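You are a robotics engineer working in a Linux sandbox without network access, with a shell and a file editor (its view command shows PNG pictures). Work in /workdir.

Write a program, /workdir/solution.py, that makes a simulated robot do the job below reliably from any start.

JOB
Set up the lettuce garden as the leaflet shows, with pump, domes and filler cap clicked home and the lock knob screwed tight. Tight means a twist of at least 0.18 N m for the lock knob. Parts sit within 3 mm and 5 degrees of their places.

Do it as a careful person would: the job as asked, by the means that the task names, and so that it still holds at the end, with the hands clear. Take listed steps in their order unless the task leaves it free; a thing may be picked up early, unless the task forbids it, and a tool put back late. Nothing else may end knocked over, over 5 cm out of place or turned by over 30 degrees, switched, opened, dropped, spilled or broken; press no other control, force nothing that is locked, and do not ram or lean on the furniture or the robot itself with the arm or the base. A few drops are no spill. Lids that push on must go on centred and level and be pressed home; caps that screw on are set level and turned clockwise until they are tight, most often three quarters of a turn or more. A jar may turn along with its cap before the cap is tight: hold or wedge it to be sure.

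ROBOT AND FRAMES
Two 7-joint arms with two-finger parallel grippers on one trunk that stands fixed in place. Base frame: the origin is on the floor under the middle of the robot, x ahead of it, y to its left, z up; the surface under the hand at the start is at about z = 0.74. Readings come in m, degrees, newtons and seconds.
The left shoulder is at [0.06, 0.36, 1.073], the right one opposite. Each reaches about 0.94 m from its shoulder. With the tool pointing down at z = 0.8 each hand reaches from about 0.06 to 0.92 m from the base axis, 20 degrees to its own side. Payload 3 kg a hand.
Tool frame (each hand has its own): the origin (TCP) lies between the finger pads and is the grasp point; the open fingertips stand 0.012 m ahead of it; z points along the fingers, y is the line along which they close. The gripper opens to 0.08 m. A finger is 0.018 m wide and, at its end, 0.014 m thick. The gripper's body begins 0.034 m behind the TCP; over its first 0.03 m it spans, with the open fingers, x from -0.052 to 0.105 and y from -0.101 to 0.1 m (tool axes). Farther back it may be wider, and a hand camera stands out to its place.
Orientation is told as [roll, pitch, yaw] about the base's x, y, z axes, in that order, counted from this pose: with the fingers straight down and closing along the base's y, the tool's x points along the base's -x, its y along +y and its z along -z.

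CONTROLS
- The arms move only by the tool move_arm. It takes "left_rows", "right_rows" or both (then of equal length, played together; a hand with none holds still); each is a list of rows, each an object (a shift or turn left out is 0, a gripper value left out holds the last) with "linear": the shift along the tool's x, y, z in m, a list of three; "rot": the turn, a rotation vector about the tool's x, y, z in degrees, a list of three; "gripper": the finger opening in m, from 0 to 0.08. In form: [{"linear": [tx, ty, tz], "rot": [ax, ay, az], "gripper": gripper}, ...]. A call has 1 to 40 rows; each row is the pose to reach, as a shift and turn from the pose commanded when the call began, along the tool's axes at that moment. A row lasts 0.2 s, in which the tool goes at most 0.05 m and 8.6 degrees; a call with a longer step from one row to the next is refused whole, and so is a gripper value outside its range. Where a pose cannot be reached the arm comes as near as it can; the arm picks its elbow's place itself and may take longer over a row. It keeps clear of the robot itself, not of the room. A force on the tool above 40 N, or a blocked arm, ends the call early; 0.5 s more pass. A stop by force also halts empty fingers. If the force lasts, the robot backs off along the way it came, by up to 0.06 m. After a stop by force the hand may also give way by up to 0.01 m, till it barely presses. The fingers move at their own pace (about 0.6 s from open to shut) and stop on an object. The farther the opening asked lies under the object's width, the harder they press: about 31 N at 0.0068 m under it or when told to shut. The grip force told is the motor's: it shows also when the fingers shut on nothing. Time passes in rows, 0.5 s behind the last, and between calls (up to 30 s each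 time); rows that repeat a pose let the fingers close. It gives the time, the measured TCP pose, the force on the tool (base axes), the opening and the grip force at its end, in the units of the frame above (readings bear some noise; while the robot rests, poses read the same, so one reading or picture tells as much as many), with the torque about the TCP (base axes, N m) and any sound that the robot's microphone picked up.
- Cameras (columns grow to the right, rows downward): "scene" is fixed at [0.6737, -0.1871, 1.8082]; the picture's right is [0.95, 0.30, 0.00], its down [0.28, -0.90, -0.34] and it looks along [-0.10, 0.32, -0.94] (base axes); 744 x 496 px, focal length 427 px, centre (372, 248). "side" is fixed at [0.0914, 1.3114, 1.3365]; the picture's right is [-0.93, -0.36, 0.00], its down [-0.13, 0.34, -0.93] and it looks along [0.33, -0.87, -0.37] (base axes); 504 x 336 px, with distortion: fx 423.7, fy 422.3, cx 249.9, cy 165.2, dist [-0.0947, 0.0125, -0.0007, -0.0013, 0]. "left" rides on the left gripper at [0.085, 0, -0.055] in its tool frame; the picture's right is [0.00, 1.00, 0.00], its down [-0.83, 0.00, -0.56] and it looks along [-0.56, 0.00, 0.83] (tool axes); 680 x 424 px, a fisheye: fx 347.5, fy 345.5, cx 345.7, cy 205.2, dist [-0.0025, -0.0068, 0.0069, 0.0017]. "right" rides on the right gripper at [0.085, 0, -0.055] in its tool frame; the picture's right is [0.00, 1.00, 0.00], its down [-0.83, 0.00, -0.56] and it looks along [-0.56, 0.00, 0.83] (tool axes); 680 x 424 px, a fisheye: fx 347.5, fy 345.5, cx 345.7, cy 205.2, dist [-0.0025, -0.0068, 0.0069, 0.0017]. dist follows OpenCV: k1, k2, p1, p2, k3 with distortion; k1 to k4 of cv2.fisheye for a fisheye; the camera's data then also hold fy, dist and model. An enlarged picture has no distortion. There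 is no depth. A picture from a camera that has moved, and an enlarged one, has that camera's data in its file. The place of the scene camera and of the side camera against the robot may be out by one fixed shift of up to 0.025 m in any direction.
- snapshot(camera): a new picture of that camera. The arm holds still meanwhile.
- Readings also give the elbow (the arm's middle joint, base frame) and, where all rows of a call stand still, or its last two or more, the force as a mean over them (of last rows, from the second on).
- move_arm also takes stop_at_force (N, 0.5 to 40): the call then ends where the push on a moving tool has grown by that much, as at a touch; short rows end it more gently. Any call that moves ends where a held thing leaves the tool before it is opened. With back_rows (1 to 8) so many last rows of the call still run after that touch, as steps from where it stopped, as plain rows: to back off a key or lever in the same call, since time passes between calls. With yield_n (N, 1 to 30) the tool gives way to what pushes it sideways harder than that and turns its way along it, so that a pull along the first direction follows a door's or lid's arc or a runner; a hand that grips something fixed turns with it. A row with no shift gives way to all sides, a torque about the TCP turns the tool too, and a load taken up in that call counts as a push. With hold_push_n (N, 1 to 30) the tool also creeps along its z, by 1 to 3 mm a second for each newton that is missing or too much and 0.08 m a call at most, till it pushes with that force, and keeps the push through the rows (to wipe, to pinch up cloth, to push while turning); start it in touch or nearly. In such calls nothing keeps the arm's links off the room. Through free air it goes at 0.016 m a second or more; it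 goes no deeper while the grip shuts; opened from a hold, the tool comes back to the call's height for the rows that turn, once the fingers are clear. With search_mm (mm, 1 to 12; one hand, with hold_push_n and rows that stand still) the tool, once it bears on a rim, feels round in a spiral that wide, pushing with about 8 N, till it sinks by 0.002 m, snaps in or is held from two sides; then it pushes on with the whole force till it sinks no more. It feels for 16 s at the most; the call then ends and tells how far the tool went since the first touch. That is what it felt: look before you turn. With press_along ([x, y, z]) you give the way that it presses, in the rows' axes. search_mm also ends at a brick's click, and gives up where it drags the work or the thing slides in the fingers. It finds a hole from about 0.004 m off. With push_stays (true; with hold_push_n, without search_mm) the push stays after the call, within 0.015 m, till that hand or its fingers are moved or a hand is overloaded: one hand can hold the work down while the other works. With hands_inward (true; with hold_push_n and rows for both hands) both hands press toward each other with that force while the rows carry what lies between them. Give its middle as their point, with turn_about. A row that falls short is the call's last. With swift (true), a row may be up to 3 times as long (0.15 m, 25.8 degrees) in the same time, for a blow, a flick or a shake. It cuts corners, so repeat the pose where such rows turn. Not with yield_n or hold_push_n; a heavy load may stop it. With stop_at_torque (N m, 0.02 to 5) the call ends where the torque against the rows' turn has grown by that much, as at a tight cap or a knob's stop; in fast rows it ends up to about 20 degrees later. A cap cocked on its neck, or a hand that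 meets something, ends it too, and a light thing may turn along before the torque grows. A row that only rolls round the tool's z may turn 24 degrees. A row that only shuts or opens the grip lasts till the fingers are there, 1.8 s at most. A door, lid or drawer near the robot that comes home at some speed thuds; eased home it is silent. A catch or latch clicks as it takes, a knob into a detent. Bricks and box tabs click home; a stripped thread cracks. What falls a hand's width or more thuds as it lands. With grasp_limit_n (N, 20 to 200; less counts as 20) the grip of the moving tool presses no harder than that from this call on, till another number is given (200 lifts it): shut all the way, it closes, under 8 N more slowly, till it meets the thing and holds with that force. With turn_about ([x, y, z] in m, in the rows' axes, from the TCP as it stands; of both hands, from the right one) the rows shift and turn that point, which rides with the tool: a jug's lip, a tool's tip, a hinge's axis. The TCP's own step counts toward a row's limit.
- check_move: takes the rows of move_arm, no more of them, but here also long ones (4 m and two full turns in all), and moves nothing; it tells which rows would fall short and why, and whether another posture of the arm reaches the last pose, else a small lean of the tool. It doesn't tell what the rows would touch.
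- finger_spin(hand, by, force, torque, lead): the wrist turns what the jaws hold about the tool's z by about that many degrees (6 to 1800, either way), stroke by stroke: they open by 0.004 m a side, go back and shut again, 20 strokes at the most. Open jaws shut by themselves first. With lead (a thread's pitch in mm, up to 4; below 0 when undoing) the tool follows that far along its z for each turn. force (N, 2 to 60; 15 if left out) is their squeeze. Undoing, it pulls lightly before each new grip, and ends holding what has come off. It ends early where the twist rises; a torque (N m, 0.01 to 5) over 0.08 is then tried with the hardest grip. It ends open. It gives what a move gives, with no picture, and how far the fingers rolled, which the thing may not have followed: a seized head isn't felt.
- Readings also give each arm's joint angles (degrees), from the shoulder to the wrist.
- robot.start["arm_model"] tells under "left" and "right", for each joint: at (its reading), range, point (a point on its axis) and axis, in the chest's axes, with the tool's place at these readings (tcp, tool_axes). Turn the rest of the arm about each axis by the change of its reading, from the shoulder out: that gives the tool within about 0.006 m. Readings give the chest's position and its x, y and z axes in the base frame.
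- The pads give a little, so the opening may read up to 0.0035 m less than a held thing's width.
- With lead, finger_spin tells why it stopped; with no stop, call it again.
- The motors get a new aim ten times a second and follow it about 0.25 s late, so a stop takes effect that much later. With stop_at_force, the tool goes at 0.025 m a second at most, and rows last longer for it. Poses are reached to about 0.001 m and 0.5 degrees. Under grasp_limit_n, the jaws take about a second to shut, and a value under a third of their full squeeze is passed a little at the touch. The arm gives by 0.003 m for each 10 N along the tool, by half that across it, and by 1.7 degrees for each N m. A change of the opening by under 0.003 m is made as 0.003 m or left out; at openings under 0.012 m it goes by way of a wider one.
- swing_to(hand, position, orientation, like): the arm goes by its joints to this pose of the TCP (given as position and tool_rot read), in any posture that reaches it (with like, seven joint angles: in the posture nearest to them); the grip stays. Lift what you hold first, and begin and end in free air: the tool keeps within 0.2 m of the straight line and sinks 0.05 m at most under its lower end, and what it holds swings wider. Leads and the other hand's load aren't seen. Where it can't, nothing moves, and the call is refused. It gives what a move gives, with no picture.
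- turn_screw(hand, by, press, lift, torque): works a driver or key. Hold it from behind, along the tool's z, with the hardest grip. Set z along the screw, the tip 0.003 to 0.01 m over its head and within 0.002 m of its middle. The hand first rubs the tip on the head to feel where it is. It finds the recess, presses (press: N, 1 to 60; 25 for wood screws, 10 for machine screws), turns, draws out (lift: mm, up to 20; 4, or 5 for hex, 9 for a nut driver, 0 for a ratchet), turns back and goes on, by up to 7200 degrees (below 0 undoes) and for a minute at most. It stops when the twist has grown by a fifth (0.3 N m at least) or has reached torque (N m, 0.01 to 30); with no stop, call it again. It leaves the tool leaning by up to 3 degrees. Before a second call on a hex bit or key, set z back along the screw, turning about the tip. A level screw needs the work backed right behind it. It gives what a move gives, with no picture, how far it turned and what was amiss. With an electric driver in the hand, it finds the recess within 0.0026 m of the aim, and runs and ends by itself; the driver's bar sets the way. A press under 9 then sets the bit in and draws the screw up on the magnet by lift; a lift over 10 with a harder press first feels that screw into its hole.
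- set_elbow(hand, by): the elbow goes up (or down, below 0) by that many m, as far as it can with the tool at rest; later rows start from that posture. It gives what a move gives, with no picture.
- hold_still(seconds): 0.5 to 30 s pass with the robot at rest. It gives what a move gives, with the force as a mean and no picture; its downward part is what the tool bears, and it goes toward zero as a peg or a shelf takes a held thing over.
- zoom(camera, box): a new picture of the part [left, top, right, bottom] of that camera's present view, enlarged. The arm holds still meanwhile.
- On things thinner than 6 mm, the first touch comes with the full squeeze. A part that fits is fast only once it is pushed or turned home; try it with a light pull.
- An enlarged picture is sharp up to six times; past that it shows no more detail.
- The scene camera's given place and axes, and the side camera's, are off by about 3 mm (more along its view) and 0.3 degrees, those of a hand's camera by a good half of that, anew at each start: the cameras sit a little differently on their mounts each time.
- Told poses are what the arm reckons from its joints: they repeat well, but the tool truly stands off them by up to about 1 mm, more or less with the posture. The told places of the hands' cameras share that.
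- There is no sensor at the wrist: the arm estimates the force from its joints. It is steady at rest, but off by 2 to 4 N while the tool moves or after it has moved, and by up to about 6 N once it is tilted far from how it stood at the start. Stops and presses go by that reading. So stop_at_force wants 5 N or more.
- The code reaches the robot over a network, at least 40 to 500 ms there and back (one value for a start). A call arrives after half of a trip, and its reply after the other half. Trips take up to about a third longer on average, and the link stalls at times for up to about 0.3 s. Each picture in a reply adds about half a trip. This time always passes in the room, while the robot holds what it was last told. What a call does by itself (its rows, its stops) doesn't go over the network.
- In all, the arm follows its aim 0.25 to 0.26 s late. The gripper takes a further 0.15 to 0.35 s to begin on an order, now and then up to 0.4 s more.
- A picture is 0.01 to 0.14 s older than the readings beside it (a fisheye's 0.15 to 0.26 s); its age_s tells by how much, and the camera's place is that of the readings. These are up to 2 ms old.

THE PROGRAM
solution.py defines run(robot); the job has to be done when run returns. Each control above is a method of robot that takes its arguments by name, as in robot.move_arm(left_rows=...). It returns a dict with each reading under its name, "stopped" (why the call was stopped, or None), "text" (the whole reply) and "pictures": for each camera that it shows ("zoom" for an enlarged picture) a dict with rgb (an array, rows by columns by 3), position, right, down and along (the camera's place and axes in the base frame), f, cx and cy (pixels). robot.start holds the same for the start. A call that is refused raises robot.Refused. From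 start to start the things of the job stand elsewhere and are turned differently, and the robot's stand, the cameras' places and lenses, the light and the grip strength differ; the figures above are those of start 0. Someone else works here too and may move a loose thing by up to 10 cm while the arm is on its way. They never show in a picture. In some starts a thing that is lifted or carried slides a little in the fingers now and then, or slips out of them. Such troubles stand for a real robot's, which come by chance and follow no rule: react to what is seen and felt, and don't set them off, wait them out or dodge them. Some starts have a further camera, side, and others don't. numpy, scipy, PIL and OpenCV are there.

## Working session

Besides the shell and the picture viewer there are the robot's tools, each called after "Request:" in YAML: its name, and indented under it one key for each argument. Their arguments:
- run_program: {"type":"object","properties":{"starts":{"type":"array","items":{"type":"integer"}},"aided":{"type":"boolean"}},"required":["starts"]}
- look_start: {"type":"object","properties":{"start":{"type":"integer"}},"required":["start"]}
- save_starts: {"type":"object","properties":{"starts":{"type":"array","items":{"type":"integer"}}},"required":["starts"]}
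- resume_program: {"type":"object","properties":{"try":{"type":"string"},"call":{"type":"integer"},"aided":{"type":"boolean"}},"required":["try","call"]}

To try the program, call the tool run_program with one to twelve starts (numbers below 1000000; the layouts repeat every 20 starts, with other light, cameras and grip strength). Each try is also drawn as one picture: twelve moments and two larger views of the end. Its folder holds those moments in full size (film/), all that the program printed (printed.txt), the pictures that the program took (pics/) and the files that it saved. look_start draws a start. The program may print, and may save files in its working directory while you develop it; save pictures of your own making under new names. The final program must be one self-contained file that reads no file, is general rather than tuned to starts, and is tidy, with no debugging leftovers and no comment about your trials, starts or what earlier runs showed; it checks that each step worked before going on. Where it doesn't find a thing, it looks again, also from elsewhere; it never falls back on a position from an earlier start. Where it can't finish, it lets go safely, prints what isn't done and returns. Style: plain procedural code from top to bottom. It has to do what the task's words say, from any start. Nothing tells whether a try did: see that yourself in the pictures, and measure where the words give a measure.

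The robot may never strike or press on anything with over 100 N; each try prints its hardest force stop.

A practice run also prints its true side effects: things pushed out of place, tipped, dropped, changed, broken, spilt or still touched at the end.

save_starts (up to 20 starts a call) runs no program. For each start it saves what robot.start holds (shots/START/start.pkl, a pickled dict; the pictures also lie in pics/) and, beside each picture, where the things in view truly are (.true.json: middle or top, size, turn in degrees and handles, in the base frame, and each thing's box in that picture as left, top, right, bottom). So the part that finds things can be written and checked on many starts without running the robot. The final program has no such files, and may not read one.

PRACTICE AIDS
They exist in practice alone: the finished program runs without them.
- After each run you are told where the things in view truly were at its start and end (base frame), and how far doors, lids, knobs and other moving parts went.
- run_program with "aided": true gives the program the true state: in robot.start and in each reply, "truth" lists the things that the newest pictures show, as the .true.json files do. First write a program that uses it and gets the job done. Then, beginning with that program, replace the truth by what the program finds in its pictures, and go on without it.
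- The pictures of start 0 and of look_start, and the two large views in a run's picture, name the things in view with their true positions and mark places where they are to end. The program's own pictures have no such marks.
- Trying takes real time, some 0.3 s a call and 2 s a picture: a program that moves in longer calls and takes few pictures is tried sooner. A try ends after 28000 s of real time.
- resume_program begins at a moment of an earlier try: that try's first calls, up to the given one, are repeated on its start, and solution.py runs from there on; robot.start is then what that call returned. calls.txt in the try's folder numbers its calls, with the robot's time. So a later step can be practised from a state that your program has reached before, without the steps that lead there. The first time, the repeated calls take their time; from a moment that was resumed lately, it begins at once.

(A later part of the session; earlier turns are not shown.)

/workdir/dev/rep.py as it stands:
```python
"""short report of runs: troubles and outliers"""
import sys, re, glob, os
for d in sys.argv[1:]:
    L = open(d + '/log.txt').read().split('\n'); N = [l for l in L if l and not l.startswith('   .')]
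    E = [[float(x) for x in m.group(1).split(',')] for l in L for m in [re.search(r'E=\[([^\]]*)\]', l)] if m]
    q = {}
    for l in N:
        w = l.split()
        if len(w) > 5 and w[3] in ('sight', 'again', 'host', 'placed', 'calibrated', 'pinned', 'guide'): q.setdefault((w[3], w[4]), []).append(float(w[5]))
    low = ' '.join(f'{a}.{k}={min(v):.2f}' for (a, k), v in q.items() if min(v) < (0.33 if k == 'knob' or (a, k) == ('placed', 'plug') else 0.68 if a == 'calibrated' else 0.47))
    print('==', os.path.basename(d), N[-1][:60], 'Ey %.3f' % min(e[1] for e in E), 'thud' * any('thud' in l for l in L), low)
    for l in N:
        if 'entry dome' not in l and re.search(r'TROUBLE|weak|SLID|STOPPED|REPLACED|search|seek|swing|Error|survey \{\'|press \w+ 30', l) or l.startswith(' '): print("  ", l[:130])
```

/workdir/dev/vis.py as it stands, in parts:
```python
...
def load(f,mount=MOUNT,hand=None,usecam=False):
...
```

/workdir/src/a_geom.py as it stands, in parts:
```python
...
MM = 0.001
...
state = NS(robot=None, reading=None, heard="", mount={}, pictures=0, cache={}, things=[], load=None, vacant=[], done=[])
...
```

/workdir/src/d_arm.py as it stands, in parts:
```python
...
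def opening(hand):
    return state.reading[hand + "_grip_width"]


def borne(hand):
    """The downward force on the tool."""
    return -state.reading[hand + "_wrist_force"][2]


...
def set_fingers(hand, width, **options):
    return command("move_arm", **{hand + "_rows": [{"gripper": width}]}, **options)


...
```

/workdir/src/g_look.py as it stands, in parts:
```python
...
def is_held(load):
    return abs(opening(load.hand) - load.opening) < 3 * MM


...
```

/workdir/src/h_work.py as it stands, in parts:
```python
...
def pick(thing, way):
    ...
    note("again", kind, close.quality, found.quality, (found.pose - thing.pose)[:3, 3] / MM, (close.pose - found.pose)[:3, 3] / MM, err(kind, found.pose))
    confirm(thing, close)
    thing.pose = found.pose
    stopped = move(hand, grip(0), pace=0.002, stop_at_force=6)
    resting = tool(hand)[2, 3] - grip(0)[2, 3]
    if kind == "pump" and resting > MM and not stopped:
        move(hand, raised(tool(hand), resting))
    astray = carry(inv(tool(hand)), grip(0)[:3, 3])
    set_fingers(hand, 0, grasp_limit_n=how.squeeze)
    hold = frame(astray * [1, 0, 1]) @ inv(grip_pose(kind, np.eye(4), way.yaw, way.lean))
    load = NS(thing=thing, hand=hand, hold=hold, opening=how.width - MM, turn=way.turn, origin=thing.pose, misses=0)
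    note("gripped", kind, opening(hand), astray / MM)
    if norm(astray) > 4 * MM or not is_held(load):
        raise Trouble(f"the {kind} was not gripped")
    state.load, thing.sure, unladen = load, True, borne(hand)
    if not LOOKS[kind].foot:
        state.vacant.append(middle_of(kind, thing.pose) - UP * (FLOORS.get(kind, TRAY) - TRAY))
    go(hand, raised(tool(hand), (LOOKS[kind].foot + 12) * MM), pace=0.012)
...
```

```bash
cd /workdir && python dev/rep.py runs/063_*; grep -n "sight pump" -m1 -A125 runs/063_start168/log.txt | sed -E 's/ E=\[[^]]*\] J=\[[^]]*\]//; s/\{.hand.: [^}]*\}//; s/ M=\[[^]]*\]//' | cut -c1-230 | grep -v swing_to | head -100
```

```text
== 063_start163 #731 v148 c107 real 1.27e+03 calls 731 Ey -0.399  calibrated.right=0.66 again.cap=0.03
   #187 v43 c66 TROUBLE cap the cap is not where it was
   #199 v45 c66 seek cap 2 0.857 [-10.44  54.71  -0.6 ] err -
   #683 v141 c99 weak post 0.612 [ 0.66 -0.06  0.06]
   #718 v148 c107 entry knob STOPPED [ 0.44 -0.01  3.76]
== 063_start164 #712 v144 c117 real 1.33e+03 calls 712 Ey -0.399  placed.basket=0.46
   #199 v46 c74 weak deck 0.611 [-0.76  0.48 -0.03]
== 063_start165 #713 v144 c107 real 1.33e+03 calls 713 Ey -0.398  placed.gauge=0.34
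   #137 v32 c59 hold SLID deck 0.35 0.86 [0.42 0.22 6.38] [-0.02 -0.16 -0.26] err -
   #630 v129 c98 hold SLID post 0.753 0.883 [-0.5   0.12  3.23] [ 0.03 -0.14  0.01] err -
== 063_start166 #726 v147 c107 real 1.33e+03 calls 726 Ey -0.421  placed.gauge=0.41 sight.dome=0.12
   #390 v85 c84 hold SLID plug 0.676 0.838 [0.8636, 0.1931, 0.7712] [ 0.16 -1.16 -0.  ] err -
   #586 v122 c96 TROUBLE dome the dome is not where it was
   #597 v124 c96 seek dome 2 0.705 [ 41.14 -66.08   0.  ] err -
== 063_start167 #716 v144 c111 real 1.3e+03 calls 716 Ey -0.402  
   #137 v32 c65 hold SLID deck 0.267 0.911 [ 0.05 -0.01  4.17] [ 0.03 -0.27  0.  ] err -
== 063_start168 #807 v162 c131 real 1.37e+03 calls 807 Ey -0.398  
   #91 v22 c59 TROUBLE pump the pump has slipped
   #103 v24 c61 seek pump 2 0.879 [-9.51  9.89 -0.13] err -
   #131 v30 c64 hold SLID pump 0.0792 0.309 [ 5.47 -0.09 -4.18] [-0.61 16.42  3.5 ] err -
   #138 v32 c64 entry pump STOPPED [ 0.32 -0.78  9.3 ]
   #139 v32 c64 search pump [ 4.12  1.82 -1.4 ]
   #141 v32 c64 press pump 30 [ 3.  -0.2 -2. ] 
   #141 v32 c64 TROUBLE pump the pump did not click home
   #163 v35 c67 seek pump 2 0.896 [1.92 0.31 1.27] err -
   #393 v84 c89 weak deck 0.608 [-0.8   0.02  0.35]
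   #457 v98 c101 weak deck 0.608 [-1.04  0.06  0.43]
   #757 v154 c126 hold SLID hood 0.241 0.907 [-0.05  0.13  4.88] [-0.1   1.78  0.2 ] err -
== 063_start169 #717 v144 c114 real 1.31e+03 calls 717 Ey -0.400  host.base=0.45 sight.plug=0.47
   #137 v32 c65 hold SLID deck 0.349 0.914 [0.03 0.06 7.06] [ 0.06 -0.15  0.02] err -
   #669 v137 c105 weak post 0.563 [ 0.06 -0.23  0.02]
   #704 v144 c114 entry knob STOPPED [ 0.24 -0.36  3.93]
== 063_start170 #711 v144 c122 real 1.31e+03 calls 711 Ey -0.398  
   #231 v52 c72 weak deck 0.605 [-0.9  -0.13  0.29]
   #362 v80 c90 weak deck 0.576 [ 0.92 -0.15  1.53]
   #570 v119 c111 hold SLID dome 0.674 0.809 [ 0.03 -0.22  0.6 ] [ 0.43  0.28 -0.  ] err -
== 063_start171 #711 v144 c111 real 1.32e+03 calls 711 Ey -0.399  calibrated.right=0.65 placed.gauge=0.42
   #361 v80 c80 weak deck 0.649 [0.03 0.28 1.36]
== 063_start172 #736 v147 c126 real 1.31e+03 calls 736 Ey -0.398  host.base=0.44
   #195 v44 c75 hold SLID cap 0.45 0.908 [-0.68  0.15  2.44] [0.15 1.22 0.  ] err -
   #199 v46 c76 weak deck 0.599 [-0.75  0.31  1.59]
   #231 v52 c82 weak deck 0.524 [ 0.3   0.58 -0.09]
   #637 v131 c115 slide post STOPPED [-0.12  0.82  4.24]
   #664 v137 c117 weak post 0.63 [2.81 3.28 0.1 ]
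== 063_start173 #726 v147 c127 real 1.34e+03 calls 726 Ey -0.399  placed.basket=0.42 sight.dome=0.03
   #231 v52 c77 weak deck 0.602 [ 0.35 -0.13  0.08]
   #325 v71 c91 hold SLID basket 0.367 0.832 [-0.46 -0.45 -0.93] [0.05 0.27 0.  ] err -
   #329 v73 c92 weak deck 0.449 [-0.18 -0.49  1.04]
   #528 v112 c113 TROUBLE dome the dome is not where it was
   #539 v114 c114 seek dome 2 0.672 [ 37.65 -53.62   0.11] err -
== 063_start174 #761 v150 c120 real 1.46e+03 calls 761 Ey -0.406  placed.basket=0.42
   #199 v46 c69 weak deck 0.58 [-0.37  0.32 -0.03]
   #264 v59 c78 weak deck 0.616 [-1.46 -0.31  0.54]
46:#83 v21 c59 sight pump 0.811 [ 1.66 -0.49 -0.7 ] err -
47-   .84 t=154.3 move_arm {'left_rows': 4} p=[0.6984, 0.2112, 0.8333] r=[0.1, 0.2, -134.9] F=[-2.2, 0.5, 1.0] w=0.0226 g=0.0 STOP=None | 
48-   .85 t=156.7 move_arm {'left_rows': 9, 'stop_at_force': 8} p=[0.699, 0.2118, 0.8003] r=[0.1, 0.2, -134.9] F=[-1.0, 0.5, 1.3] w=0.0226 g=0.1 STOP=None | 
49-#87 v22 c59 again pump 0.875 0.813 [-0.04 -0.   -0.09] [-0.4  -0.06 -0.16] err -
50-   .88 t=160.1 move_arm {'left_rows': 6, 'stop_at_force': 6} p=[0.699, 0.2118, 0.794] r=[0.1, 0.2, -134.9] F=[-0.6, 0.9, 1.1] w=0.0226 g=0.1 STOP=None | 
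51-   .89 t=161.4 move_arm {'left_rows': 1, 'grasp_limit_n': 60} p=[0.699, 0.2115, 0.7941] r=[0.3, -0.3, -134.9] F=[-1.2, 0.3, 1.0] w=0.0074 g=32.2 STOP=None | 
52-#89 v22 c59 gripped pump 0.0074 [-0.32 -0.08  0.02]
53-   .90 t=162.8 move_arm {'left_rows': 4} p=[0.6986, 0.2118, 0.8061] r=[0.2, -0.3, -134.9] F=[-0.9, 0.2, -0.8] w=0.0074 g=32.1 STOP=None | 
54-   .91 t=164.4 move_arm {'left_rows': 5} p=[0.6989, 0.211, 0.9021] r=[-0.1, -0.3, -134.9] F=[-0.5, 1.2, 0.5] w=0.0 g=21.5 STOP=stopped in row 5 (left hand): the held thing left the tool; the commanded pose is now the measured o
55-#91 v22 c59 TROUBLE pump the pump has slipped
56-   .92 t=165.7 move_arm {'left_rows': 1} p=[0.699, 0.2109, 0.9025] r=[-0.1, -0.3, -134.9] F=[-0.4, 0.7, 0.4] w=0.0141 g=0.1 STOP=None | 
57-   .93 t=169.3 move_arm {'left_rows': 11, 'stop_at_force': 20} p=[0.6986, 0.2114, 0.9721] r=[-0.1, -0.3, -134.9] F=[-0.6, 0.5, -0.4] w=0.0141 g=0.0 STOP=None | 
58-   .94 t=170.1 move_arm {'right_rows': 1} p=[0.3803, -0.38, 1.1296] r=[0.1, 0.2, -0.2] F=[-2.7, 0.7, 2.1] w=0.0799 g=0.1 STOP=None | 
59-   .95 t=171.6 move_arm {'left_rows': 4} p=[0.6985, 0.2107, 1.0415] r=[0.0, -0.3, -134.9] F=[-1.0, 0.8, 0.2] w=0.0141 g=0.1 STOP=None | 
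61-   .97 t=177.0 move_arm {'left_rows': 1} p=[0.7053, 0.2115, 1.0408] r=[-0.3, 13.8, -0.5] F=[-1.4, 0.0, 1.1] w=0.0799 g=0.1 STOP=None | 
63-   .101 t=181.3 move_arm {'left_rows': 1} p=[0.6208, 0.2553, 1.0266] r=[-0.2, -4.8, -30.0] F=[-1.2, 0.8, 1.3] w=0.0799 g=0.2 STOP=None | 
64-#103 v24 c61 seek pump 2 0.879 [-9.51  9.89 -0.13] err -
65-#103 v24 c61 way pump hand=left yaw=135 lean=0 turn=0 effort=52.6
66-   .104 t=185.5 move_arm {'left_rows': 1} p=[0.6207, 0.2557, 1.0427] r=[-0.2, -4.8, -30.0] F=[-1.3, 0.5, -0.1] w=0.0799 g=0.0 STOP=None | 
69-   .109 t=191.9 move_arm {'left_rows': 1} p=[0.5286, 0.0847, 1.0334] r=[-0.1, -4.8, -30.0] F=[-1.0, 0.6, 1.9] w=0.0799 g=0.1 STOP=None | 
70-   .112 t=194.2 move_arm {'left_rows': 1} p=[0.5286, 0.0846, 1.0414] r=[-0.1, -4.8, -30.0] F=[-0.4, 0.6, -0.4] w=0.0799 g=0.0 STOP=None | 
72-#115 v27 c64 pinned base 0.81 0.883 [-0.06  0.17 -0.55] err -
74-   .117 t=207.1 move_arm {'left_rows': 7} p=[0.6889, 0.2213, 0.8597] r=[-0.2, 0.1, -124.1] F=[-0.9, 0.1, 2.1] w=0.0799 g=0.0 STOP=None | 
75-#119 v28 c64 sight pump 0.817 [-0.22 -0.73 -1.41] err -
76-   .120 t=210.6 move_arm {'left_rows': 4} p=[0.6884, 0.2194, 0.8337] r=[-0.2, 0.1, -125.0] F=[-0.7, 0.7, 0.7] w=0.0226 g=0.2 STOP=None | 
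77-   .121 t=213.1 move_arm {'left_rows': 9, 'stop_at_force': 8} p=[0.6892, 0.2203, 0.7994] r=[0.2, 0.1, -125.3] F=[-0.2, 0.9, 2.1] w=0.0226 g=0.0 STOP=None | 
78-#123 v29 c64 again pump 0.888 0.73 [-0.02  0.05  0.12] [-0.11  0.12  0.65] err -
79-   .124 t=216.4 move_arm {'left_rows': 6, 'stop_at_force': 6} p=[0.6887, 0.2196, 0.7939] r=[0.1, 0.1, -125.3] F=[-2.2, 1.0, 2.9] w=0.0226 g=0.5 STOP=None | 
80-   .125 t=217.5 move_arm {'left_rows': 1, 'grasp_limit_n': 60} p=[0.6885, 0.2196, 0.7941] r=[0.1, 0.1, -125.3] F=[-1.9, 0.0, 1.0] w=0.0074 g=32.2 STOP=stopped in row 1 (left hand): the force on the tool passed its limit at 40 N
81-#125 v29 c64 gripped pump 0.0074 [ 0.15 -0.14  0.52]
82-   .126 t=219.0 move_arm {'left_rows': 4} p=[0.6888, 0.2193, 0.8058] r=[0.1, 0.1, -125.3] F=[-0.3, -0.9, -1.0] w=0.0092 g=0.0 STOP=None | stops so far: 1, the hardest at 40 N
83-   .127 t=220.7 move_arm {'left_rows': 5} p=[0.6888, 0.2202, 0.9104] r=[0.1, 0.1, -125.3] F=[-0.4, -0.5, -0.5] w=0.0092 g=0.0 STOP=None | stops so far: 1, the hardest at 40 N
85-   .129 t=225.2 move_arm {'left_rows': 5} p=[0.6026, 0.0476, 0.8306] r=[0.0, 0.1, -138.9] F=[-1.0, -0.3, -0.7] w=0.0092 g=0.1 STOP=None | stops so far: 1, the hardest at 40 N
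86-#131 v30 c64 hold SLID pump 0.0792 0.309 [ 5.47 -0.09 -4.18] [-0.61 16.42  3.5 ] err -
87-#135 v32 c64 host base 0.595 [-0.24 -0.05 -0.25] 0.0527 err -
88-   .136 t=231.5 move_arm {'left_rows': 5} p=[0.5982, 0.0439, 0.819] r=[-1.3, -16.7, -135.0] F=[-2.1, 0.9, 0.6] w=0.0092 g=0.0 STOP=None | stops so far: 1, the hardest at 40 N
89-   .137 t=233.3 move_arm {'left_rows': 6, 'stop_at_force': 8} p=[0.5978, 0.0429, 0.8069] r=[-1.4, -16.2, -135.0] F=[-1.6, 0.5, 1.9] w=0.0092 g=0.1 STOP=None | stops so far: 1, the hardest at 40 N
90-   .138 t=235.7 move_arm {'left_rows': 9, 'stop_at_force': 6} p=[0.5984, 0.0427, 0.8029] r=[-1.0, -15.6, -135.0] F=[-2.5, -1.2, 3.1] w=0.0092 g=0.1 STOP=stopped in row 8 (left hand): the force on the tool changed by as much as 
91-#138 v32 c64 entry pump STOPPED [ 0.32 -0.78  9.3 ]
92-   .139 t=239.2 move_arm {'left_rows': 8, 'hold_push_n': 25, 'search_mm': 4} p=[0.6022, 0.0453, 0.7922] r=[0.1, -7.0, -134.0] F=[-1.4, -0.6, 1.0] w=0.0092 g=0.0 STOP=stopped in row 8 (left hand): it sank and bears again, or is 
93-#139 v32 c64 search pump [ 4.12  1.82 -1.4 ]
94-   .140 t=241.1 move_arm {'left_rows': 8, 'hold_push_n': 25} p=[0.6036, 0.0446, 0.7918] r=[0.2, -6.1, -133.9] F=[-0.9, 1.0, 0.4] w=0.0092 g=0.1 STOP=stopped in row 7 (left hand): the force on the tool passed its limit at 40 N (
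95-#140 v32 c64 press pump 25 [ 1.4 -0.7 -1.8] 
96-   .141 t=243.3 move_arm {'left_rows': 8, 'hold_push_n': 30} p=[0.6052, 0.0451, 0.7916] r=[0.2, -5.1, -133.8] F=[-11.1, 5.6, 29.7] w=0.0092 g=0.1 STOP=None | stops so far: 2, the hardest at 40 N
97-#141 v32 c64 press pump 30 [ 3.  -0.2 -2. ] 
98-#141 v32 c64 TROUBLE pump the pump did not click home
99-   .142 t=247.0 move_arm {'left_rows': 11, 'stop_at_force': 20} p=[0.6053, 0.0461, 0.8477] r=[0.2, -6.3, -133.9] F=[-0.1, 0.2, -0.5] w=0.0092 g=0.1 STOP=None | stops so far: 2, the hardest at 40 N
100-   .143 t=247.8 move_arm {'right_rows': 1} p=[0.3804, -0.3801, 1.1294] r=[0.1, 0.2, -0.2] F=[-0.9, -0.3, -0.3] w=0.0799 g=0.1 STOP=None | stops so far: 2, the hardest at 40 N
101-   .144 t=249.3 move_arm {'left_rows': 4} p=[0.6055, 0.0461, 0.9075] r=[0.2, -6.3, -133.9] F=[-2.6, 1.0, 0.2] w=0.0092 g=0.1 STOP=None | stops so far: 2, the hardest at 40 N
103-   .146 t=252.6 move_arm {'left_rows': 5} p=[0.6853, 0.2141, 0.8119] r=[-1.3, -16.1, -121.5] F=[-1.5, 1.2, 0.8] w=0.0092 g=0.1 STOP=None | stops so far: 2, the hardest at 40 N
104-#148 v33 c65 hold kept pump 0.33 0.401 [-0.4   0.02 -0.71] [-0.94 -0.33 -0.58] err -
105-   .149 t=255.6 move_arm {'left_rows': 4} p=[0.6859, 0.2141, 0.8008] r=[-1.4, -16.1, -122.0] F=[-1.8, 0.2, 1.0] w=0.0092 g=0.1 STOP=None | stops so far: 2, the hardest at 40 N
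106-   .150 t=257.6 move_arm {'left_rows': 10, 'stop_at_force': 6} p=[0.6861, 0.2141, 0.7964] r=[-1.9, -16.1, -121.9] F=[-1.5, -0.6, 1.2] w=0.0092 g=0.0 STOP=stopped in row 7 (left hand): the force on the tool changed by as much a
107-   .151 t=258.9 move_arm {'left_rows': 1} p=[0.6852, 0.2144, 0.7964] r=[-1.9, -16.1, -121.9] F=[-2.0, 0.1, 1.2] w=0.0222 g=0.0 STOP=None | stops so far: 2, the hardest at 40 N
108-   .152 t=260.3 move_arm {'left_rows': 4} p=[0.6853, 0.2139, 0.8249] r=[-1.9, -16.1, -121.9] F=[-0.9, 0.8, -0.8] w=0.0222 g=0.1 STOP=None | stops so far: 2, the hardest at 40 N
109-   .153 t=261.4 move_arm {'left_rows': 1} p=[0.6852, 0.214, 0.8246] r=[-1.9, -16.1, -121.9] F=[-0.9, 0.7, -0.3] w=0.0363 g=0.0 STOP=None | stops so far: 2, the hardest at 40 N
110-   .154 t=262.8 move_arm {'left_rows': 4} p=[0.6855, 0.2143, 0.8565] r=[-1.9, -16.1, -121.9] F=[-0.9, 0.9, -0.9] w=0.0363 g=0.1 STOP=None | stops so far: 2, the hardest at 40 N
111-   .155 t=264.9 move_arm {'left_rows': 7} p=[0.6851, 0.2138, 1.0408] r=[-1.9, -16.0, -121.9] F=[0.1, 1.0, 0.7] w=0.0363 g=0.1 STOP=None | stops so far: 2, the hardest at 40 N
113-   .157 t=270.2 move_arm {'left_rows': 1} p=[0.6953, 0.2199, 1.0416] r=[0.0, 14.0, -0.1] F=[-1.3, 0.2, 1.2] w=0.0799 g=0.1 STOP=None | stops so far: 2, the hardest at 40 N
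115-   .161 t=274.5 move_arm {'left_rows': 1} p=[0.6108, 0.2649, 1.027] r=[0.1, -4.9, -30.1] F=[-1.8, -0.5, 0.5] w=0.0799 g=0.0 STOP=None | stops so far: 2, the hardest at 40 N
116-#163 v35 c67 seek pump 2 0.896 [1.92 0.31 1.27] err -
117-#163 v35 c67 way pump hand=left yaw=135 lean=0 turn=0 effort=52.1
118-   .164 t=278.8 move_arm {'left_rows': 1} p=[0.6113, 0.2649, 1.0437] r=[0.1, -5.0, -30.1] F=[-1.1, 1.7, -0.2] w=0.0799 g=0.0 STOP=None | stops so far: 2, the hardest at 40 N
121-   .169 t=285.0 move_arm {'left_rows': 1} p=[0.5325, 0.0861, 1.0338] r=[0.0, -5.0, -30.0] F=[-1.0, 0.8, 0.6] w=0.0799 g=0.0 STOP=None | stops so far: 2, the hardest at 40 N
122-   .172 t=287.4 move_arm {'left_rows': 1} p=[0.5324, 0.0863, 1.0418] r=[0.0, -5.0, -30.0] F=[-0.6, 0.6, -1.3] w=0.0799 g=0.0 STOP=None | stops so far: 2, the hardest at 40 N
124-#175 v38 c69 pinned base 0.786 0.842 [-3.74 -1.88 -0.5 ] err -
126-   .177 t=300.3 move_arm {'left_rows': 7} p=[0.6901, 0.2202, 0.8599] r=[0.0, -0.2, -124.4] F=[-1.4, 1.1, 1.4] w=0.0799 g=0.1 STOP=None | stops so far: 2, the hardest at 40 N
127-#179 v39 c69 sight pump 0.838 [-0.2  -0.43 -1.42] err -
128-   .180 t=303.3 move_arm {'left_rows': 4} p=[0.6903, 0.2194, 0.8332] r=[0.0, 0.3, -124.4] F=[-0.7, 0.5, 0.9] w=0.0222 g=0.0 STOP=None | stops so far: 2, the hardest at 40 N
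129-   .181 t=305.7 move_arm {'left_rows': 9, 'stop_at_force': 8} p=[0.6907, 0.2196, 0.7996] r=[0.0, -0.1, -124.8] F=[-1.8, 0.8, 1.4] w=0.0222 g=0.0 STOP=None | stops so far: 2, the hardest at 40 N
130-#183 v40 c69 again pump 0.877 0.796 [ 0.01 -0.02  0.05] [0.19 0.16 0.68] err -
131-   .184 t=309.1 move_arm {'left_rows': 6, 'stop_at_force': 6} p=[0.6904, 0.22, 0.7937] r=[0.0, -0.1, -124.8] F=[-1.8, 0.7, 0.6] w=0.0222 g=0.2 STOP=None | stops so far: 2, the hardest at 40 N
132-   .185 t=310.4 move_arm {'left_rows': 1, 'grasp_limit_n': 60} p=[0.6907, 0.2198, 0.794] r=[0.1, 0.0, -124.8] F=[-1.7, 0.1, 2.3] w=0.0074 g=32.1 STOP=None | stops so far: 2, the hardest at 40 N
133-#185 v40 c69 gripped pump 0.0074 [-0.26  0.18  0.43]
134-   .186 t=311.9 move_arm {'left_rows': 4} p=[0.6901, 0.22, 0.8046] r=[0.0, -0.1, -124.8] F=[-0.5, -0.8, -0.4] w=0.0074 g=32.2 STOP=None | stops so far: 2, the hardest at 40 N
135-   .187 t=313.6 move_arm {'left_rows': 5} p=[0.6894, 0.2193, 0.9114] r=[0.0, -0.1, -124.8] F=[-0.7, 0.8, -0.1] w=0.0074 g=31.8 STOP=None | stops so far: 2, the hardest at 40 N
137-   .189 t=317.9 move_arm {'left_rows': 4} p=[0.6028, 0.0471, 0.8309] r=[0.0, 0.1, -138.8] F=[-0.7, 0.1, -1.4] w=0.0074 g=32.4 STOP=None | stops so far: 2, the hardest at 40 N
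138-#191 v41 c70 hold kept pump 0.905 0.905 [-0.32 -0.15 -0.23] [-0.04  0.45 -0.22] err -
139-#195 v43 c70 host base 0.592 [-0.35 -0.01 -0.06] 0.0444 err -
140-   .196 t=323.3 move_arm {'left_rows': 1} p=[0.6031, 0.048, 0.8213] r=[-0.2, -0.8, -138.8] F=[-1.1, 0.2, 0.5] w=0.0074 g=32.0 STOP=None | stops so far: 2, the hardest at 40 N
141-   .197 t=325.2 move_arm {'left_rows': 6, 'stop_at_force': 8} p=[0.6035, 0.0483, 0.8088] r=[0.1, -0.2, -139.3] F=[-0.3, 0.3, 0.4] w=0.0074 g=32.5 STOP=None | stops so far: 2, the hardest at 40 N
142-   .198 t=327.5 move_arm {'left_rows': 8, 'stop_at_force': 6} p=[0.6032, 0.0482, 0.8002] r=[0.2, -0.7, -138.8] F=[-1.1, -0.2, 1.2] w=0.0074 g=31.9 STOP=None | stops so far: 2, the hardest at 40 N
143-#198 v43 c70 entry pump  [-0.12 -0.11  4.26]
144-   .199 t=329.7 move_arm {'left_rows': 8, 'hold_push_n': 25} p=[0.6033, 0.0478, 0.7962] r=[0.1, -0.6, -138.9] F=[-12.4, 5.4, 24.8] w=0.0078 g=32.5 STOP=None | heard: snap / stops so far: 2, the hardest at 40 N
145-#199 v43 c70 press pump 25 [-0.02 -0.51  0.26] heard: snap
146-   .200 t=331.8 move_arm {'left_rows': 1} p=[0.6028, 0.0478, 0.7962] r=[0.1, -0.6, -138.9] F=[-0.9, 0.6, 0.7] w=0.0215 g=0.0 STOP=None | stops so far: 2, the hardest at 40 N
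147-#200 v43 c70 let go pump 13.5 18.1
148-   .201 t=333.4 move_arm {'left_rows': 4} p=[0.6028, 0.0487, 0.8124] r=[0.1, -0.6, -138.9] F=[-0.2, 0.5, -0.2] w=0.0215 g=0.3 STOP=None | stops so far: 2, the hardest at 40 N
149-   .202 t=334.9 move_arm {'left_rows': 1} p=[0.6028, 0.0486, 0.8125] r=[0.1, -0.6, -138.9] F=[0.0, 0.6, -0.3] w=0.0355 g=0.1 STOP=None | stops so far: 2, the hardest at 40 N
150-   .203 t=336.4 move_arm {'left_rows': 4} p=[0.6033, 0.0481, 0.8442] r=[0.1, -0.6, -138.9] F=[-0.2, 1.6, 0.4] w=0.0355 g=0.1 STOP=None | stops so far: 2, the hardest at 40 N
151-#205 v44 c70 placed pump 0.844 [ 0.15 -0.2   0.21] 0.538 False err -
152-#205 v44 c70 way deck hand=left yaw=270 lean=0 turn=0 effort=28.4
153-   .206 t=340.1 move_arm {'left_rows': 7} p=[0.6032, 0.0484, 1.0432] r=[0.1, -0.6, -138.9] F=[-0.9, -0.4, -1.0] w=0.0355 g=0.2 STOP=None | stops so far: 2, the hardest at 40 N
155-   .208 t=345.6 move_arm {'left_rows': 1} p=[0.6044, 0.0482, 1.0438] r=[0.1, 14.0, 0.0] F=[-2.4, -0.3, 0.9] w=0.0799 g=0.2 STOP=None | stops so far: 2, the hardest at 40 N
157-   .212 t=349.8 move_arm {'left_rows': 1} p=[0.5278, 0.0849, 1.0337] r=[0.3, -5.0, -30.0] F=[-0.9, 0.9, 0.9] w=0.0799 g=0.2 STOP=None | stops so far: 2, the hardest at 40 N
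158-   .215 t=352.1 move_arm {'left_rows': 1} p=[0.5278, 0.0848, 1.0417] r=[0.3, -5.0, -30.0] F=[-0.5, 0.9, 0.5] w=0.0799 g=0.1 STOP=None | stops so far: 2, the hardest at 40 N
160-#218 v47 c72 pinned base 0.797 0.87 [ 0.57 -0.16 -0.33] err -
162-   .220 t=366.5 move_arm {'left_rows': 6} p=[0.6707, 0.3526, 0.8852] r=[-0.1, 0.0, 179.6] F=[-1.7, -0.4, 0.8] w=0.0799 g=0.0 STOP=None | stops so far: 2, the hardest at 40 N
163-#222 v48 c73 sight deck 0.967 [ 0.09 -0.09  0.2 ] err -
164-   .223 t=370.2 move_arm {'left_rows': 7} p=[0.6705, 0.3523, 0.8053] r=[0.0, 0.0, 179.7] F=[-1.1, -0.2, 1.5] w=0.0577 g=0.0 STOP=None | stops so far: 2, the hardest at 40 N
```

```bash
cd /workdir && cat > /tmp/g.py <<'E'
import glob,re,collections
G=collections.defaultdict(list); stops=[]
for f in sorted(glob.glob('runs/0[4-6]*/log.txt')):
    kind=None; hand=None
    for l in open(f):
        m=re.match(r'#\d+ v\d+ c\d+ gripped (\w+)',l)
        if m: kind=m.group(1); hand=last; continue
        if re.match(r'#\d+ v\d+ c\d+ (let go|TROUBLE|placed)',l) or 'finger_spin' in l: kind=None
        m=re.search(r"(left|right).* w=([\d.]+) g=([\d.-]+)",l)
        if m and l.startswith('   .'):
            last=re.search(r"left|right",l).group(0)
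            if 'grasp_limit_n' in l and 'STOP=None' not in l: stops.append((f,l.split()[0]))
            if kind and last==hand and "_rows': 1}" not in l: G[kind].append((float(m.group(3)),float(m.group(2)),f.split('/')[1],l.split()[0]))
for k,v in G.items():
    v.sort(); print(k,len(v),[x for x in v if x[0]<12][:40:4], 'least over 5:',[x for x in v if x[0]>5][:3])
print(stops)
E
python /tmp/g.py; grep -n "is_held\|grip_force" src/*.py
```

```text
pump 541 [(0.0, 0.0092, '063_start168', '.126'), (0.0, 0.0144, '042_start111', '.106'), (0.0, 0.0147, '042_start122', '.107'), (0.0, 0.0155, '044_start128', '.107'), (0.0, 0.0577, '044_start132', '.124'), (0.0, 0.0579, '042_start123', '.127'), (0.0, 0.058, '042_start116', '.124'), (0.0, 0.0581, '044_start131', '.127'), (0.0, 0.0798, '044_start128', '.111'), (0.0, 0.0799, '042_start121', '.120')] least over 5: [(21.5, 0.0, '063_start168', '.91'), (24.3, 0.0077, '044_start133', '.249'), (24.5, 0.0074, '044_start133', '.310')]
deck 530 [(0.0, 0.0087, '049_start145', '.164'), (0.0, 0.0506, '044_start130', '.149'), (0.0, 0.0508, '044_start132', '.149')] least over 5: [(24.4, 0.0437, '048_start143', '.135'), (24.5, 0.0437, '048_start143', '.140'), (24.6, 0.0437, '048_start143', '.147')]
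cap 313 [(0.0, 0.0225, '042_start121', '.199'), (0.0, 0.0227, '044_start125', '.200'), (0.0, 0.0228, '044_start131', '.200'), (0.0, 0.0229, '042_start122', '.200'), (0.1, 0.0225, '042_start121', '.200'), (0.1, 0.0227, '042_start119', '.200'), (0.1, 0.0228, '044_start130', '.200'), (0.1, 0.0229, '042_start122', '.201'), (0.2, 0.0228, '044_start131', '.201')] least over 5: [(24.3, 0.0169, '049_start148', '.192'), (24.6, 0.0167, '052_start159', '.191'), (24.6, 0.0167, '052_start159', '.202')]
gauge 326 [(0.0, 0.021, '042_start119', '.230'), (0.0, 0.0212, '042_start122', '.230'), (0.1, 0.021, '042_start116', '.266')] least over 5: [(24.1, 0.0129, '052_start159', '.236'), (24.5, 0.0129, '052_start159', '.223'), (24.6, 0.0129, '048_start143', '.235')]
basket 1335 [(0.0, 0.0446, '042_start123', '.292'), (0.0, 0.0447, '044_start128', '.262'), (0.0, 0.0448, '042_start119', '.304'), (0.0, 0.0449, '044_start130', '.291'), (0.0, 0.0451, '044_start125', '.292'), (0.0, 0.0453, '044_start130', '.322'), (0.1, 0.0446, '042_start123', '.353'), (0.1, 0.0447, '042_start116', '.326'), (0.1, 0.0448, '042_start111', '.306'), (0.1, 0.0449, '042_start121', '.291')] least over 5: [(23.7, 0.0367, '048_start140', '.321'), (23.7, 0.0369, '049_start147', '.300'), (23.8, 0.0367, '048_start140', '.265')]
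plug 1124 [(0.0, 0.029, '042_start116', '.415'), (0.0, 0.0296, '042_start111', '.452'), (0.0, 0.0297, '044_start130', '.380'), (0.0, 0.03, '042_start121', '.406'), (0.1, 0.0291, '044_start132', '.407'), (0.1, 0.0293, '044_start131', '.462'), (0.1, 0.0296, '042_start122', '.434'), (0.1, 0.0296, '044_start131', '.434'), (0.1, 0.0298, '042_start123', '.435'), (0.1, 0.0299, '044_start130', '.463')] least over 5: [(15.5, 0.0215, '063_start166', '.424'), (15.5, 0.0215, '063_start166', '.425'), (15.6, 0.0207, '063_start166', '.387')]
dome 1591 [(0.0, 0.0315, '044_start131', '.574'), (0.0, 0.0319, '044_start128', '.575'), (0.0, 0.0321, '042_start122', '.576'), (0.0, 0.0428, '042_start111', '.564'), (0.0, 0.0428, '044_start130', '.544'), (0.0, 0.0429, '044_start131', '.518'), (0.0, 0.0432, '044_start130', '.518'), (0.0, 0.0433, '044_start128', '.518'), (0.0, 0.0433, '044_start128', '.569'), (0.0, 0.0434, '042_start119', '.554')] least over 5: [(18.4, 0.0345, '063_start169', '.519'), (18.6, 0.0347, '042_start116', '.525'), (18.7, 0.0344, '042_start121', '.489')]
post 343 [(0.0, 0.0245, '042_start119', '.608'), (0.1, 0.0245, '044_start132', '.598'), (0.1, 0.0255, '044_start131', '.597')] least over 5: [(24.5, 0.0178, '047_start133', '.643'), (24.6, 0.0177, '049_start148', '.626'), (24.6, 0.0178, '047_start133', '.693')]
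hood 373 [(0.0, 0.0285, '044_start125', '.628'), (0.1, 0.0286, '042_start123', '.626'), (0.1, 0.0288, '044_start132', '.627')] least over 5: [(24.2, 0.0217, '052_start159', '.656'), (24.2, 0.0218, '047_start133', '.734'), (24.5, 0.0218, '049_start148', '.669')]
knob 366 [(0.0, 0.0437, '047_start134', '.746'), (0.0, 0.044, '044_start132', '.649'), (0.0, 0.0577, '047_start134', '.716'), (0.0, 0.0579, '063_start174', '.702'), (0.1, 0.0437, '047_start134', '.712'), (0.1, 0.0438, '063_start174', '.698'), (0.1, 0.044, '044_start132', '.648'), (0.1, 0.0451, '063_start174', '.735'), (0.1, 0.0578, '063_start172', '.699'), (0.1, 0.058, '047_start132', '.700')] least over 5: [(24.0, 0.029, '048_start140', '.695'), (24.1, 0.0291, '049_start147', '.692'), (24.3, 0.0291, '049_start147', '.703')]
[('runs/048_start141/log.txt', '.89'), ('runs/063_start168/log.txt', '.125')]
src/g_look.py:53:def is_held(load):
src/g_look.py:60:    if carrying(hand) and not is_held(state.load):
src/h_work.py:57:    if norm(astray) > 4 * MM or not is_held(load):
src/h_work.py:83:    if not is_held(load):
src/h_work.py:212:    if stopped and is_held(load) and left() > how.entry - 0.0015 and kind not in ("dome", "knob"):
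src/h_work.py:222:        if force and is_held(load) and left() < how.short + max(how.entry / 2, 0.01):
src/h_work.py:388:    if load and not is_held(load):
src/h_work.py:389:        if opening(load.hand) > 1.5 * MM and state.reading[load.hand + "_grip_force"] > 10:
```

```bash
cd /workdir && python - <<'E'
def sub(p,a,b):
    s=open(p).read(); assert s.count(a)==1,(p,a); open(p,'w').write(s.replace(a,b))
sub('src/d_arm.py','''def borne(hand):''','''def squeezes(hand):
    return state.reading[hand + "_grip_force"] > 8


def borne(hand):''')
sub('src/g_look.py','return abs(opening(load.hand) - load.opening) < 3 * MM','return squeezes(load.hand) and abs(opening(load.hand) - load.opening) < 3 * MM')
sub('src/h_work.py','if opening(load.hand) > 1.5 * MM and state.reading[load.hand + "_grip_force"] > 10:','if squeezes(load.hand) and opening(load.hand) > 1.5 * MM:')
sub('src/h_work.py','    set_fingers(hand, 0, grasp_limit_n=how.squeeze)\n','    jolted = set_fingers(hand, 0, grasp_limit_n=how.squeeze)["stopped"]\n')
sub('src/h_work.py','if norm(astray) > 4 * MM or not is_held(load):','if jolted or norm(astray) > 4 * MM or not is_held(load):')
E
diff -r src dev/src_050; echo; echo "grip force right after shutting (lowest by squeeze):"; grep -h "grasp_limit_n" runs/0[4-6]*/log.txt | sed -E "s/.*grasp_limit_n': ([0-9]+).* w=([0-9.]+) g=([0-9.-]+).*/\1 \3 \2/" | sort -k1,1n -k2,2n | awk '{if(c[$1]++<3) print}'; echo "stops on plain finger rows:"; grep -h "_rows': 1[,}]" runs/0[3-6]*/log.txt | grep -v "STOP=None" | sed -E 's/.*(move_arm \{[^}]*\}).*STOP=(.{0,80}).*/\1 \2/' | sort | uniq -c; dev/mk.sh dev/m_run.py
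```

```text
diff -r src/d_arm.py dev/src_050/d_arm.py
30,33d29
< def squeezes(hand):
<     return state.reading[hand + "_grip_force"] > 8
< 
< 
diff -r src/g_look.py dev/src_050/g_look.py
54c54
<     return squeezes(load.hand) and abs(opening(load.hand) - load.opening) < 3 * MM
---
>     return abs(opening(load.hand) - load.opening) < 3 * MM
diff -r src/h_work.py dev/src_050/h_work.py
53c53
<     jolted = set_fingers(hand, 0, grasp_limit_n=how.squeeze)["stopped"]
---
>     set_fingers(hand, 0, grasp_limit_n=how.squeeze)
57c57
<     if jolted or norm(astray) > 4 * MM or not is_held(load):
---
>     if norm(astray) > 4 * MM or not is_held(load):
389c389
<         if squeezes(load.hand) and opening(load.hand) > 1.5 * MM:
---
>         if opening(load.hand) > 1.5 * MM and state.reading[load.hand + "_grip_force"] > 10:

grip force right after shutting (lowest by squeeze):
20 15.3 0.0215
20 15.7 0.0211
20 15.8 0.0213
25 19.8 0.0347
25 19.9 0.0347
25 19.9 0.0357
30 23.8 0.0363
30 24.1 0.0367
30 24.2 0.0291
50 24.5 0.0168
50 24.6 0.0167
50 25.0 0.0168
60 0.1 0.0124
60 24.5 0.0077
60 24.5 0.0077
stops on plain finger rows:
      2 move_arm {'left_rows': 1, 'grasp_limit_n': 60} stopped in row 1 (left hand): the force on the tool passed its limit at 40 N (th
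1602 solution.py
```

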